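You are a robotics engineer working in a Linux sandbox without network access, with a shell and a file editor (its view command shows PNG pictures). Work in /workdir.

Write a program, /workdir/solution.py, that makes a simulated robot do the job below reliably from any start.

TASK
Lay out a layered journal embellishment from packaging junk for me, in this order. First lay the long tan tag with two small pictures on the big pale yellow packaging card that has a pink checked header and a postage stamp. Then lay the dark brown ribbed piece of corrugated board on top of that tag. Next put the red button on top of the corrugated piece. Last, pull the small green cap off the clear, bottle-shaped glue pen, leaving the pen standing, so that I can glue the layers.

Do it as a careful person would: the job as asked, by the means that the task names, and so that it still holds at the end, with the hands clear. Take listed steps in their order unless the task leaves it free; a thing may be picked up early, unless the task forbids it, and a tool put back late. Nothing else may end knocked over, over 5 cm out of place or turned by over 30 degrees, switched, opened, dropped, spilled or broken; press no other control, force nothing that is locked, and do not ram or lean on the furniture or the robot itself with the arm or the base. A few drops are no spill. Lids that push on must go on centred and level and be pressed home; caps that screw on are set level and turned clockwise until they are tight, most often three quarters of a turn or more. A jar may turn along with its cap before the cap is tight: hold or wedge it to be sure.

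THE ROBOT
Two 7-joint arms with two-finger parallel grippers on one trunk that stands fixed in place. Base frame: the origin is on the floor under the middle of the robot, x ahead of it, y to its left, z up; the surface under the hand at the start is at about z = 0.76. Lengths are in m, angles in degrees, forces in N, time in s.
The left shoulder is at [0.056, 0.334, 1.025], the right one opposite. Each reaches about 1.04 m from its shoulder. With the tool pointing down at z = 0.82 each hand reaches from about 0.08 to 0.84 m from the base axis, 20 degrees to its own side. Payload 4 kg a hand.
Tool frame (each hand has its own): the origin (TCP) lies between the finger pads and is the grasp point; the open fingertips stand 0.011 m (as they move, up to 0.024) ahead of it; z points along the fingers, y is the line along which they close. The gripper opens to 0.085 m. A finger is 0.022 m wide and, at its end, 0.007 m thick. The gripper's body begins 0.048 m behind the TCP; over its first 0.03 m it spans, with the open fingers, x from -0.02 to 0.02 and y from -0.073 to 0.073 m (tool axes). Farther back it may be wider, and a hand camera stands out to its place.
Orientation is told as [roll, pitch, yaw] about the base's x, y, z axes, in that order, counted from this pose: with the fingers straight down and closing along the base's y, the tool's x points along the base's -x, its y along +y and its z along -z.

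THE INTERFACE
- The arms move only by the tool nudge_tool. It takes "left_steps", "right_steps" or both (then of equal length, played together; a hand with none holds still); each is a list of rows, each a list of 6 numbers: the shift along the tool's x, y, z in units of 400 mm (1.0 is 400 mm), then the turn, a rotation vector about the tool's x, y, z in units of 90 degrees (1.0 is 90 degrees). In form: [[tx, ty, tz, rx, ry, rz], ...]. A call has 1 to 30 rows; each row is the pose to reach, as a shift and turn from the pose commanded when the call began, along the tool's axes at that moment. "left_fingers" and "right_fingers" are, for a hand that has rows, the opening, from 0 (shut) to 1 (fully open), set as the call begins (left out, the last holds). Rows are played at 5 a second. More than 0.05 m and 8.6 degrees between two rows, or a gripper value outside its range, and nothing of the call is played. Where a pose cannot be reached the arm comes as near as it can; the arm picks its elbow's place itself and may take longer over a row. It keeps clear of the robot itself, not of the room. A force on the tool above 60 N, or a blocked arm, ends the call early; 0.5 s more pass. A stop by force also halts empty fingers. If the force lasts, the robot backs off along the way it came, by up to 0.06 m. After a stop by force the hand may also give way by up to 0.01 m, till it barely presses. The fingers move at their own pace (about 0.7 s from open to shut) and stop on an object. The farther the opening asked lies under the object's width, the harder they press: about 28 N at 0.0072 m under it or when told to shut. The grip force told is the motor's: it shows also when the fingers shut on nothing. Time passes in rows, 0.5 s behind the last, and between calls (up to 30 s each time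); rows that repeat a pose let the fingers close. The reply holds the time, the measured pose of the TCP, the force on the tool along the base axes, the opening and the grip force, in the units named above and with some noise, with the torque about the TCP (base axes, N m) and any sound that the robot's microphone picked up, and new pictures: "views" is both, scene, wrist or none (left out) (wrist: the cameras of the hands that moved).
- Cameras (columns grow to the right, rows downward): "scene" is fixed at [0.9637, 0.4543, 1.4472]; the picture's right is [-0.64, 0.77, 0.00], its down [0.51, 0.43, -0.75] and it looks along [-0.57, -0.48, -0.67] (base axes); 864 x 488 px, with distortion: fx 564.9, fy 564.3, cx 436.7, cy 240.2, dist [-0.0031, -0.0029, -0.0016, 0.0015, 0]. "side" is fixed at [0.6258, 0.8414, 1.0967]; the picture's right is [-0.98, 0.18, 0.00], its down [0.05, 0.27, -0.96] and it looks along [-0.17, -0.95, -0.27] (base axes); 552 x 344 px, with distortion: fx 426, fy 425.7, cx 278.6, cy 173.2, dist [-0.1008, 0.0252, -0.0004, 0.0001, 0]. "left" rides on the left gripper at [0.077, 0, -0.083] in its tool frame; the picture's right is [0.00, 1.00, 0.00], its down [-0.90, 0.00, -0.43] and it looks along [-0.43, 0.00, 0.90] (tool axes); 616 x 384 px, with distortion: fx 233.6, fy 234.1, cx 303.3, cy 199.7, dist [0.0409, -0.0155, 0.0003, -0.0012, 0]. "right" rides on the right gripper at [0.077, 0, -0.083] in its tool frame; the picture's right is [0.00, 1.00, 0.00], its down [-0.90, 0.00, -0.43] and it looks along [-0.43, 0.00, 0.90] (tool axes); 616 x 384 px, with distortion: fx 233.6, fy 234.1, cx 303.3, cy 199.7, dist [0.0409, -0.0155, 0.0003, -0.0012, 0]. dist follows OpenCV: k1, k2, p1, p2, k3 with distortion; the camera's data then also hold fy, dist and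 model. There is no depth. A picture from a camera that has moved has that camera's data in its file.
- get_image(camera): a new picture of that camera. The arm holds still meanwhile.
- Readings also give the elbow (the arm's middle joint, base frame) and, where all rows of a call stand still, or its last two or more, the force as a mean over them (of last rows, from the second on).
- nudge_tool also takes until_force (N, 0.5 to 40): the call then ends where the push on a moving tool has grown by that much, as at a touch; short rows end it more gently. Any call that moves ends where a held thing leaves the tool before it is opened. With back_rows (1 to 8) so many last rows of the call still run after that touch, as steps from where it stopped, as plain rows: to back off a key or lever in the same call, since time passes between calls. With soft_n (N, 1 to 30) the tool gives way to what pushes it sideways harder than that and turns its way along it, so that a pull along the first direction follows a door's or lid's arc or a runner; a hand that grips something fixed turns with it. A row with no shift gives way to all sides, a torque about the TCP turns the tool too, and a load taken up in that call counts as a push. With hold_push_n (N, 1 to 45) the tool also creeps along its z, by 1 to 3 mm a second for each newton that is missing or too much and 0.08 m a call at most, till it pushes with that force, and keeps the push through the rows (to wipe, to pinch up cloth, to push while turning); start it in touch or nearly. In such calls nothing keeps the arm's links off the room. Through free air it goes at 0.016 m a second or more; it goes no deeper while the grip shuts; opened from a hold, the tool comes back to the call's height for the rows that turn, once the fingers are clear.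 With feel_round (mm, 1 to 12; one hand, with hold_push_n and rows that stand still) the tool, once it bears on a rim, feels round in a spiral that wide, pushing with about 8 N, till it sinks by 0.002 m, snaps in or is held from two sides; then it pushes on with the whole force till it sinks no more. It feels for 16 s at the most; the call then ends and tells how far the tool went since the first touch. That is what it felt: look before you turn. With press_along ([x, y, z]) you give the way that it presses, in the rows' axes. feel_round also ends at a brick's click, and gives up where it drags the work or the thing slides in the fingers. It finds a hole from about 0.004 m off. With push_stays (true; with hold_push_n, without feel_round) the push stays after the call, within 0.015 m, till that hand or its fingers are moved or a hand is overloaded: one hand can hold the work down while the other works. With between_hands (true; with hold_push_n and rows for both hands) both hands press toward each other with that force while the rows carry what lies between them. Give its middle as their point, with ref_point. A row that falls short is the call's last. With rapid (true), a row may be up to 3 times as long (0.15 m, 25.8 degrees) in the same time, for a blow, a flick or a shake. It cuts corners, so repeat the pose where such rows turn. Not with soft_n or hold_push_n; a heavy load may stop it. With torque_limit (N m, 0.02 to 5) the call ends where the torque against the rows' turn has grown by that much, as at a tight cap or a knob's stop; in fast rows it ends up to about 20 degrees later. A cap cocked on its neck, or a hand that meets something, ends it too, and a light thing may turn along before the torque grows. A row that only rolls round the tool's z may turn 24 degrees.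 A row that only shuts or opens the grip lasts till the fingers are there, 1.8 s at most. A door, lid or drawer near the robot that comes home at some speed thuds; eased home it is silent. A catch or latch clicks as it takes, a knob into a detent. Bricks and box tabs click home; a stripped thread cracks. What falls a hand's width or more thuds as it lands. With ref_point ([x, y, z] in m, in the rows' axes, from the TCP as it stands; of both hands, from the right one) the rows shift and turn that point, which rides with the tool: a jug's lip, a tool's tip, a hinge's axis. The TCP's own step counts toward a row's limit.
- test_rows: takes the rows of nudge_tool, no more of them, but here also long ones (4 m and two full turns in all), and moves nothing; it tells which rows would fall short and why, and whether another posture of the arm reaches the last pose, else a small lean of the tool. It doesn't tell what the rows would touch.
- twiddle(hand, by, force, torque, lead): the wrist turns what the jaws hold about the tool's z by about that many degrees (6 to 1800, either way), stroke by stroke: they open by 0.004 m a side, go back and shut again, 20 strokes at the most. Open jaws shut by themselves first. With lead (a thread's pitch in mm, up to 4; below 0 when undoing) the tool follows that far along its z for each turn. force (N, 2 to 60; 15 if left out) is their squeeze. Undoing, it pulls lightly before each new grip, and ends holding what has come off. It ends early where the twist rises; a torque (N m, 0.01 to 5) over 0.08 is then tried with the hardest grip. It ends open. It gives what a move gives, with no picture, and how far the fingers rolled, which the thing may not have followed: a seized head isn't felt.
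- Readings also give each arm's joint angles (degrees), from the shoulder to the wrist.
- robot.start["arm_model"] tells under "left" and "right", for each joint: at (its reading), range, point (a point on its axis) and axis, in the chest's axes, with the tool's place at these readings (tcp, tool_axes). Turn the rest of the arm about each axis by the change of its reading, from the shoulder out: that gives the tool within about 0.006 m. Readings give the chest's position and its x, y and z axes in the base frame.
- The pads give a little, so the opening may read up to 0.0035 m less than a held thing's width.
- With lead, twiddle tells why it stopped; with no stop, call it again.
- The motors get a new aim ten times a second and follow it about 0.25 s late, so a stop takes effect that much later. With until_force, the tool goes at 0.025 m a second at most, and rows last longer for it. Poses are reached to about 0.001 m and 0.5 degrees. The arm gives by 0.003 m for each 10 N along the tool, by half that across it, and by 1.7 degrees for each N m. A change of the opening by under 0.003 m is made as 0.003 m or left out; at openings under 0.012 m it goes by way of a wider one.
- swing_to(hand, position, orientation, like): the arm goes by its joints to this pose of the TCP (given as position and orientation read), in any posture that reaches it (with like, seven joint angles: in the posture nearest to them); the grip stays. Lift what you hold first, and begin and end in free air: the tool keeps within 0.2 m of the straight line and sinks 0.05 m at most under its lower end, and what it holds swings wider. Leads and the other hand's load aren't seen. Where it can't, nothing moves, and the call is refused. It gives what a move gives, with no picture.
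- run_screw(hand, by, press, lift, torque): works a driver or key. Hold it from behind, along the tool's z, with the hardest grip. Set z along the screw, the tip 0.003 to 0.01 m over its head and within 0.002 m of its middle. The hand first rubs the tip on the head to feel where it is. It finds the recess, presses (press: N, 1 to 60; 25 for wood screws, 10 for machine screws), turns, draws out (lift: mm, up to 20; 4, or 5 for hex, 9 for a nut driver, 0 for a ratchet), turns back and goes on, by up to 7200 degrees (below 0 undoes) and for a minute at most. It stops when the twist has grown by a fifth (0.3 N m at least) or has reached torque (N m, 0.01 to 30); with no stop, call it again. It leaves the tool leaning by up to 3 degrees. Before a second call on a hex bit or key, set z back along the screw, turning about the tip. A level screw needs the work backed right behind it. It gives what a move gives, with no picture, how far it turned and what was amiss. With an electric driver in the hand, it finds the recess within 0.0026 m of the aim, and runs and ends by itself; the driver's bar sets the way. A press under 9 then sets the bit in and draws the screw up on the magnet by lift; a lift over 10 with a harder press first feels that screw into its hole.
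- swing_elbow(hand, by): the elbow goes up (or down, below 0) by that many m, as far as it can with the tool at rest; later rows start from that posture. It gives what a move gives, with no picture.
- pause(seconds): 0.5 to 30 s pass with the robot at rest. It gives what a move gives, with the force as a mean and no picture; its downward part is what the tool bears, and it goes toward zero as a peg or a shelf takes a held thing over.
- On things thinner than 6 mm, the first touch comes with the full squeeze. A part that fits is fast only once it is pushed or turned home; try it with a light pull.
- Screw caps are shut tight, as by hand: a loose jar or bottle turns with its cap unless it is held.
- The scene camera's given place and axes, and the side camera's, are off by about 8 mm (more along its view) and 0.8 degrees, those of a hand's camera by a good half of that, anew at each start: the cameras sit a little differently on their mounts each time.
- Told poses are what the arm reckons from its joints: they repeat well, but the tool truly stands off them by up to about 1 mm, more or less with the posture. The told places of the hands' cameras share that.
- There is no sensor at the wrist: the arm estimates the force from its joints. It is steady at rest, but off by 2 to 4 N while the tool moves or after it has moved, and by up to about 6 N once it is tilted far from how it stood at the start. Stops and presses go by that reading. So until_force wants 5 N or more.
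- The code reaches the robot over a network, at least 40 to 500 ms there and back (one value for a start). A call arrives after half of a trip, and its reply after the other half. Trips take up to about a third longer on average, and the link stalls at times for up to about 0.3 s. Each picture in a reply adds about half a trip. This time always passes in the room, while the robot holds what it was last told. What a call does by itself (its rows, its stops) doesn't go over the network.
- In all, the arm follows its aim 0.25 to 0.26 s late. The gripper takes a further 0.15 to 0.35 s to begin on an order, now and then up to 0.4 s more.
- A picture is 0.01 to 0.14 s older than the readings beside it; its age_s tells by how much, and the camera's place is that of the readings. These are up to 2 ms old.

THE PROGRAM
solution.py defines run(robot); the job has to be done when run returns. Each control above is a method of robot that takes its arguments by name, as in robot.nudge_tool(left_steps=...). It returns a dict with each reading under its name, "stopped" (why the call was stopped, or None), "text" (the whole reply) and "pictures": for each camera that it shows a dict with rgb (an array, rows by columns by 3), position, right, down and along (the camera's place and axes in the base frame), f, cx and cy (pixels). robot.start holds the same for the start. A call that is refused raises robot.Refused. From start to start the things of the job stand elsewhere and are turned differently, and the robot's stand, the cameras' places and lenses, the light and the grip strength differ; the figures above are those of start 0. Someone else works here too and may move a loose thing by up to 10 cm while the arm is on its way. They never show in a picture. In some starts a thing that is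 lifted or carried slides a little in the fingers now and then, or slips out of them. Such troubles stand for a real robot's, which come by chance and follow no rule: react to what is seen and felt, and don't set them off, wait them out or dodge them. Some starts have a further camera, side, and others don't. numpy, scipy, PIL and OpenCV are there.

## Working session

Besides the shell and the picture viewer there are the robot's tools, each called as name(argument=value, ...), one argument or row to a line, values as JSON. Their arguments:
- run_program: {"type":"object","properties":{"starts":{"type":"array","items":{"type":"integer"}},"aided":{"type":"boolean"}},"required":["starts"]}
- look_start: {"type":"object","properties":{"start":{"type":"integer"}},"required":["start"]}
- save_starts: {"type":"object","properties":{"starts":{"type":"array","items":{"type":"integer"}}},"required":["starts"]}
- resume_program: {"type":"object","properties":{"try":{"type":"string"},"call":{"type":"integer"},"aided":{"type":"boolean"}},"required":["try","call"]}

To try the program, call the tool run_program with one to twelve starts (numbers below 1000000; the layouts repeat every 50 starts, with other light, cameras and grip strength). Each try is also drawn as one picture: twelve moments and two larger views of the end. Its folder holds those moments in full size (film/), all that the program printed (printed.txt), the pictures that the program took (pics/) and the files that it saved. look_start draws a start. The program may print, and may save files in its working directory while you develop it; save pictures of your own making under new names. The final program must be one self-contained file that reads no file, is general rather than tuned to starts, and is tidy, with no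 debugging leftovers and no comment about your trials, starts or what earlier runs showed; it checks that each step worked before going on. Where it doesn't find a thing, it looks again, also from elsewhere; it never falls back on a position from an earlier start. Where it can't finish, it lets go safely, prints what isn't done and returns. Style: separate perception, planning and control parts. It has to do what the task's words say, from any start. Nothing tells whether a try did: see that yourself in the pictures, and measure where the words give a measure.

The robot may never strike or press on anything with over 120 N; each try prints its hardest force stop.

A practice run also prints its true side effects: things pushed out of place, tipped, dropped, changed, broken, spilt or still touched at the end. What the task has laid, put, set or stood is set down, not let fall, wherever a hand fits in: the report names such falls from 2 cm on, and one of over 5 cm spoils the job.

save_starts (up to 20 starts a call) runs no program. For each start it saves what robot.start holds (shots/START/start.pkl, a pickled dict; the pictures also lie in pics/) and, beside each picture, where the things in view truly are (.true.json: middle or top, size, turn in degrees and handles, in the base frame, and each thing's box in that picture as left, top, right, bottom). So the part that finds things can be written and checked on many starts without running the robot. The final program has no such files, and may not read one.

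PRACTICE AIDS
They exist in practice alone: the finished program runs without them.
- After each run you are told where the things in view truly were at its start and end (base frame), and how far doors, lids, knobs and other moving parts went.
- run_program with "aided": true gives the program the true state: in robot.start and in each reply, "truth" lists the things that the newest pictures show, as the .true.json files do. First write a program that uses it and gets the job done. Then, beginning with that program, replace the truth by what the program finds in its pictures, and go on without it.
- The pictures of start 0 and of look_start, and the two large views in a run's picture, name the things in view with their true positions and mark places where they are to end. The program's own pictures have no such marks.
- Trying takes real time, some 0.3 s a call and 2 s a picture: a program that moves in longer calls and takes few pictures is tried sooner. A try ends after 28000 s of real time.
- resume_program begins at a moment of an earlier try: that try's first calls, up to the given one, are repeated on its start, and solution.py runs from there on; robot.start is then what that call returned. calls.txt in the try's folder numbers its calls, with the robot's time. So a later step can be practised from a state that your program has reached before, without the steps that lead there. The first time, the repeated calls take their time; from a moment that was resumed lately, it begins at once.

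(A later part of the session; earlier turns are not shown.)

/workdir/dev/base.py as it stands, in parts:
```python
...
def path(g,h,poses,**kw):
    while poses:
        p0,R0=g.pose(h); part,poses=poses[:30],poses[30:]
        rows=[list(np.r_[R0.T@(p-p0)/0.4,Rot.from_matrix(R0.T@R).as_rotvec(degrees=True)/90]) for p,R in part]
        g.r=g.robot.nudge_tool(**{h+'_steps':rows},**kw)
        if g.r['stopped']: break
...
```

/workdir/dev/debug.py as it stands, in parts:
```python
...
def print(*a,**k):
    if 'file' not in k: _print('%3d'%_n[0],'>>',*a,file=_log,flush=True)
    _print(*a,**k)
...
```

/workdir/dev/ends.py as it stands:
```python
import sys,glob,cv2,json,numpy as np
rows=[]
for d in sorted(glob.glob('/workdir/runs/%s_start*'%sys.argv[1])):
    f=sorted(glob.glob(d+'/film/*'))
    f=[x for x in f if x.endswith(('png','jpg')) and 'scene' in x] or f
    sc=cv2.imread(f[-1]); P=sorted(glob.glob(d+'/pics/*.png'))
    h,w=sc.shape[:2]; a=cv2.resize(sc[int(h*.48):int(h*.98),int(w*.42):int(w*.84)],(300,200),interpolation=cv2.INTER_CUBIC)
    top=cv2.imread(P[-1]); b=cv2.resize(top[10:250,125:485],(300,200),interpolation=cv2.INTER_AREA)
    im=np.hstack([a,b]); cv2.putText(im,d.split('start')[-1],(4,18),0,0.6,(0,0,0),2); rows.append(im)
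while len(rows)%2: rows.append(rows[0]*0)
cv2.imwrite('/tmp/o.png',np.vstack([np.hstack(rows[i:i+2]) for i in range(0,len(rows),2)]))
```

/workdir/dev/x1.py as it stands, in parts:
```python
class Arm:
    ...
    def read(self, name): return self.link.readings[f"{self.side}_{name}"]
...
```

```bash
cd /workdir; python3 dev/ends.py 062; cp /tmp/o.png /tmp/o1.png; md5sum solution.py runs/062_start419/solution.py; python3 - <<'E'
import glob,os
L=[l.split() for l in open('runs/062_start419/calls.txt')]
g=[l[0] for l in L if l[-1]=='get_image']
P=[os.path.basename(p)[:-4] for p in sorted(glob.glob('runs/062_start419/pics/*.png'))]
P=[p for p in P if not p.startswith('000')]
print(list(zip(P,g))[-22:])
print(';'.join('%s %s %s'%(l[0],l[1],l[-1][0]) for l in L[-48:]))
import cv2,numpy as np
ims=[]
for n in P[-12:]:
    im=cv2.resize(cv2.imread('runs/062_start419/pics/%s.png'%n),(308,192),interpolation=cv2.INTER_AREA)
    cv2.putText(im,n,(4,18),0,0.6,(0,0,255),2); ims.append(im)
cv2.imwrite('/tmp/o2.png',np.vstack([np.hstack(ims[i:i+4]) for i in range(0,12,4)]))
E
```

```text
5ae7e85a15b34625fb49a5217d14bcdd  solution.py
5ae7e85a15b34625fb49a5217d14bcdd  runs/062_start419/solution.py
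[('210_left', '178'), ('221_left', '188'), ('224_left', '190'), ('226_left', '192'), ('240_left', '205'), ('242_left', '207'), ('244_left', '209'), ('246_left', '211'), ('252_right', '216'), ('253_left', '217'), ('256_right', '220'), ('257_left', '221'), ('259_right', '223'), ('260_left', '224'), ('267_right', '231'), ('276_right', '239'), ('281_left', '244'), ('283_left', '246'), ('286_left', '248'), ('287_left', '249'), ('288_left', '250'), ('289_left', '251')]
206 476.3 n;207 476.5 g;208 481.3 n;209 481.5 g;210 483.7 n;211 483.9 g;212 488.2 s;213 492.9 n;214 494.4 n;215 498.9 n;216 499.1 g;217 499.4 g;218 502.0 n;219 503.2 n;220 503.4 g;221 503.7 g;222 505.7 n;223 505.9 g;224 506.2 g;225 508.5 n;226 510.2 n;227 511.1 n;228 515.8 n;229 516.9 n;230 518.9 n;231 519.1 g;232 522.7 n;233 523.4 n;234 525.5 n;235 529.9 s;236 531.4 n;237 533.3 n;238 534.4 n;239 534.5 g;240 537.4 n;241 540.0 n;242 545.5 s;243 550.1 n;244 550.4 g;245 552.5 n;246 552.7 g;247 555.1 n;248 555.3 g;249 556.1 g;250 556.8 g;251 557.5 g;252 559.9 n;253 564.9 s
```

View /tmp/o1.png

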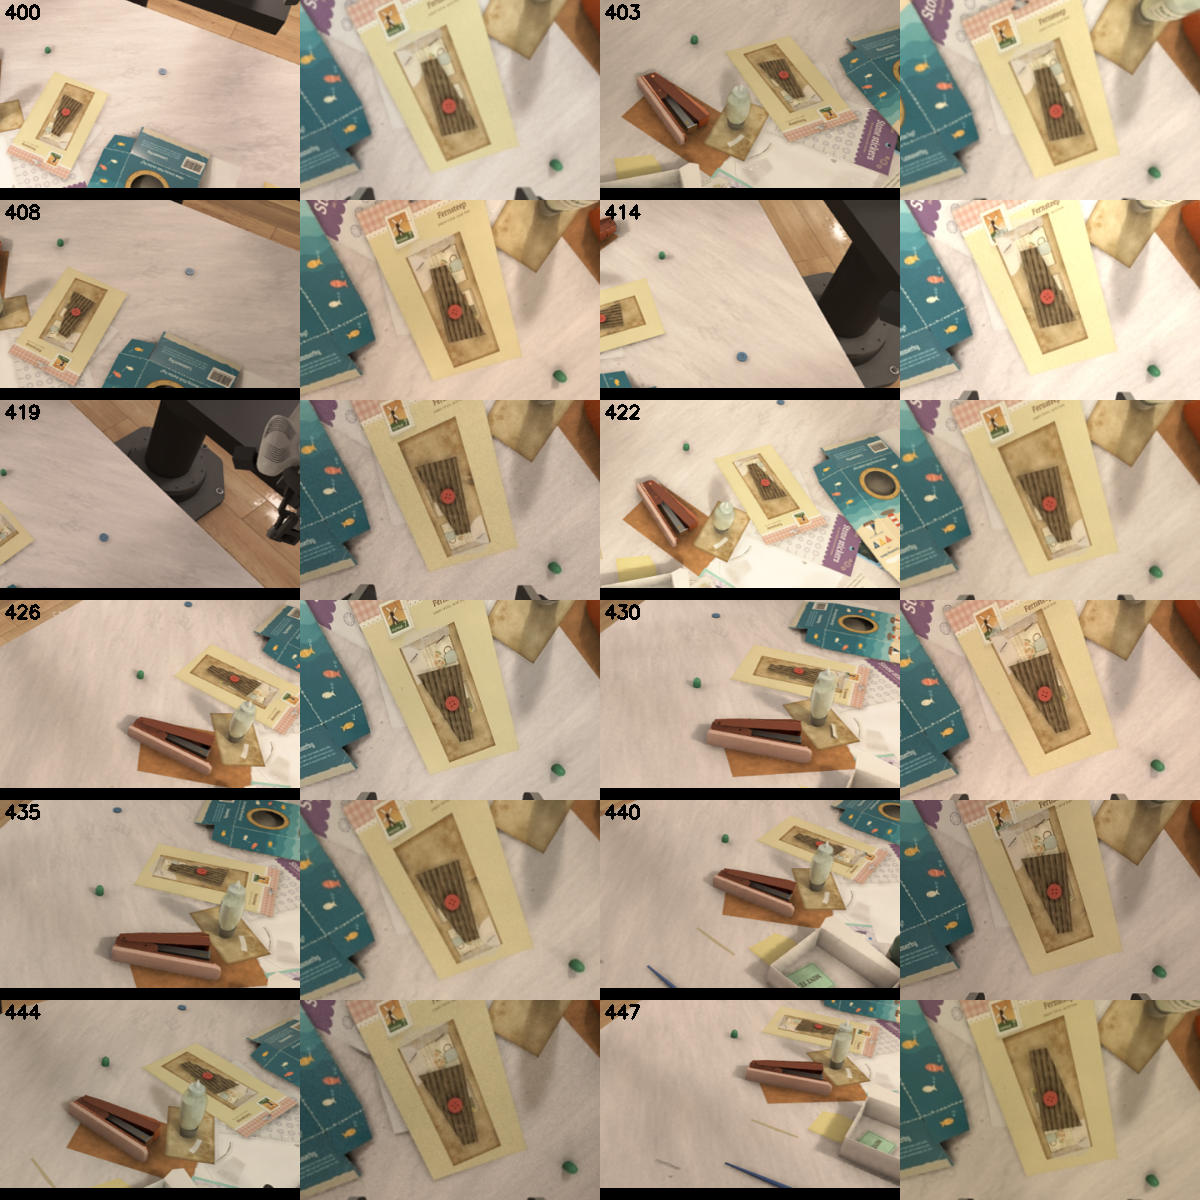

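View /tmp/o2.png

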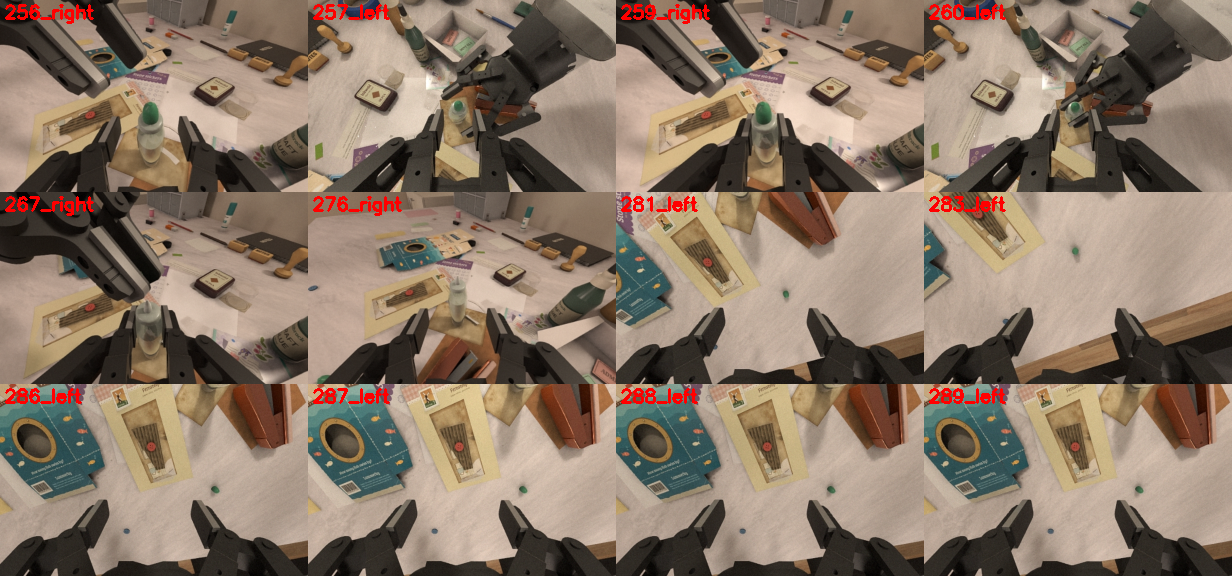

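```bash
cd /workdir && md5sum solution.py runs/062_start419/solution.py && python3 -c "import ast;ast.parse(open('solution.py').read());print('parses')"
```

```text
5ae7e85a15b34625fb49a5217d14bcdd  solution.py
5ae7e85a15b34625fb49a5217d14bcdd  runs/062_start419/solution.py
parses
```

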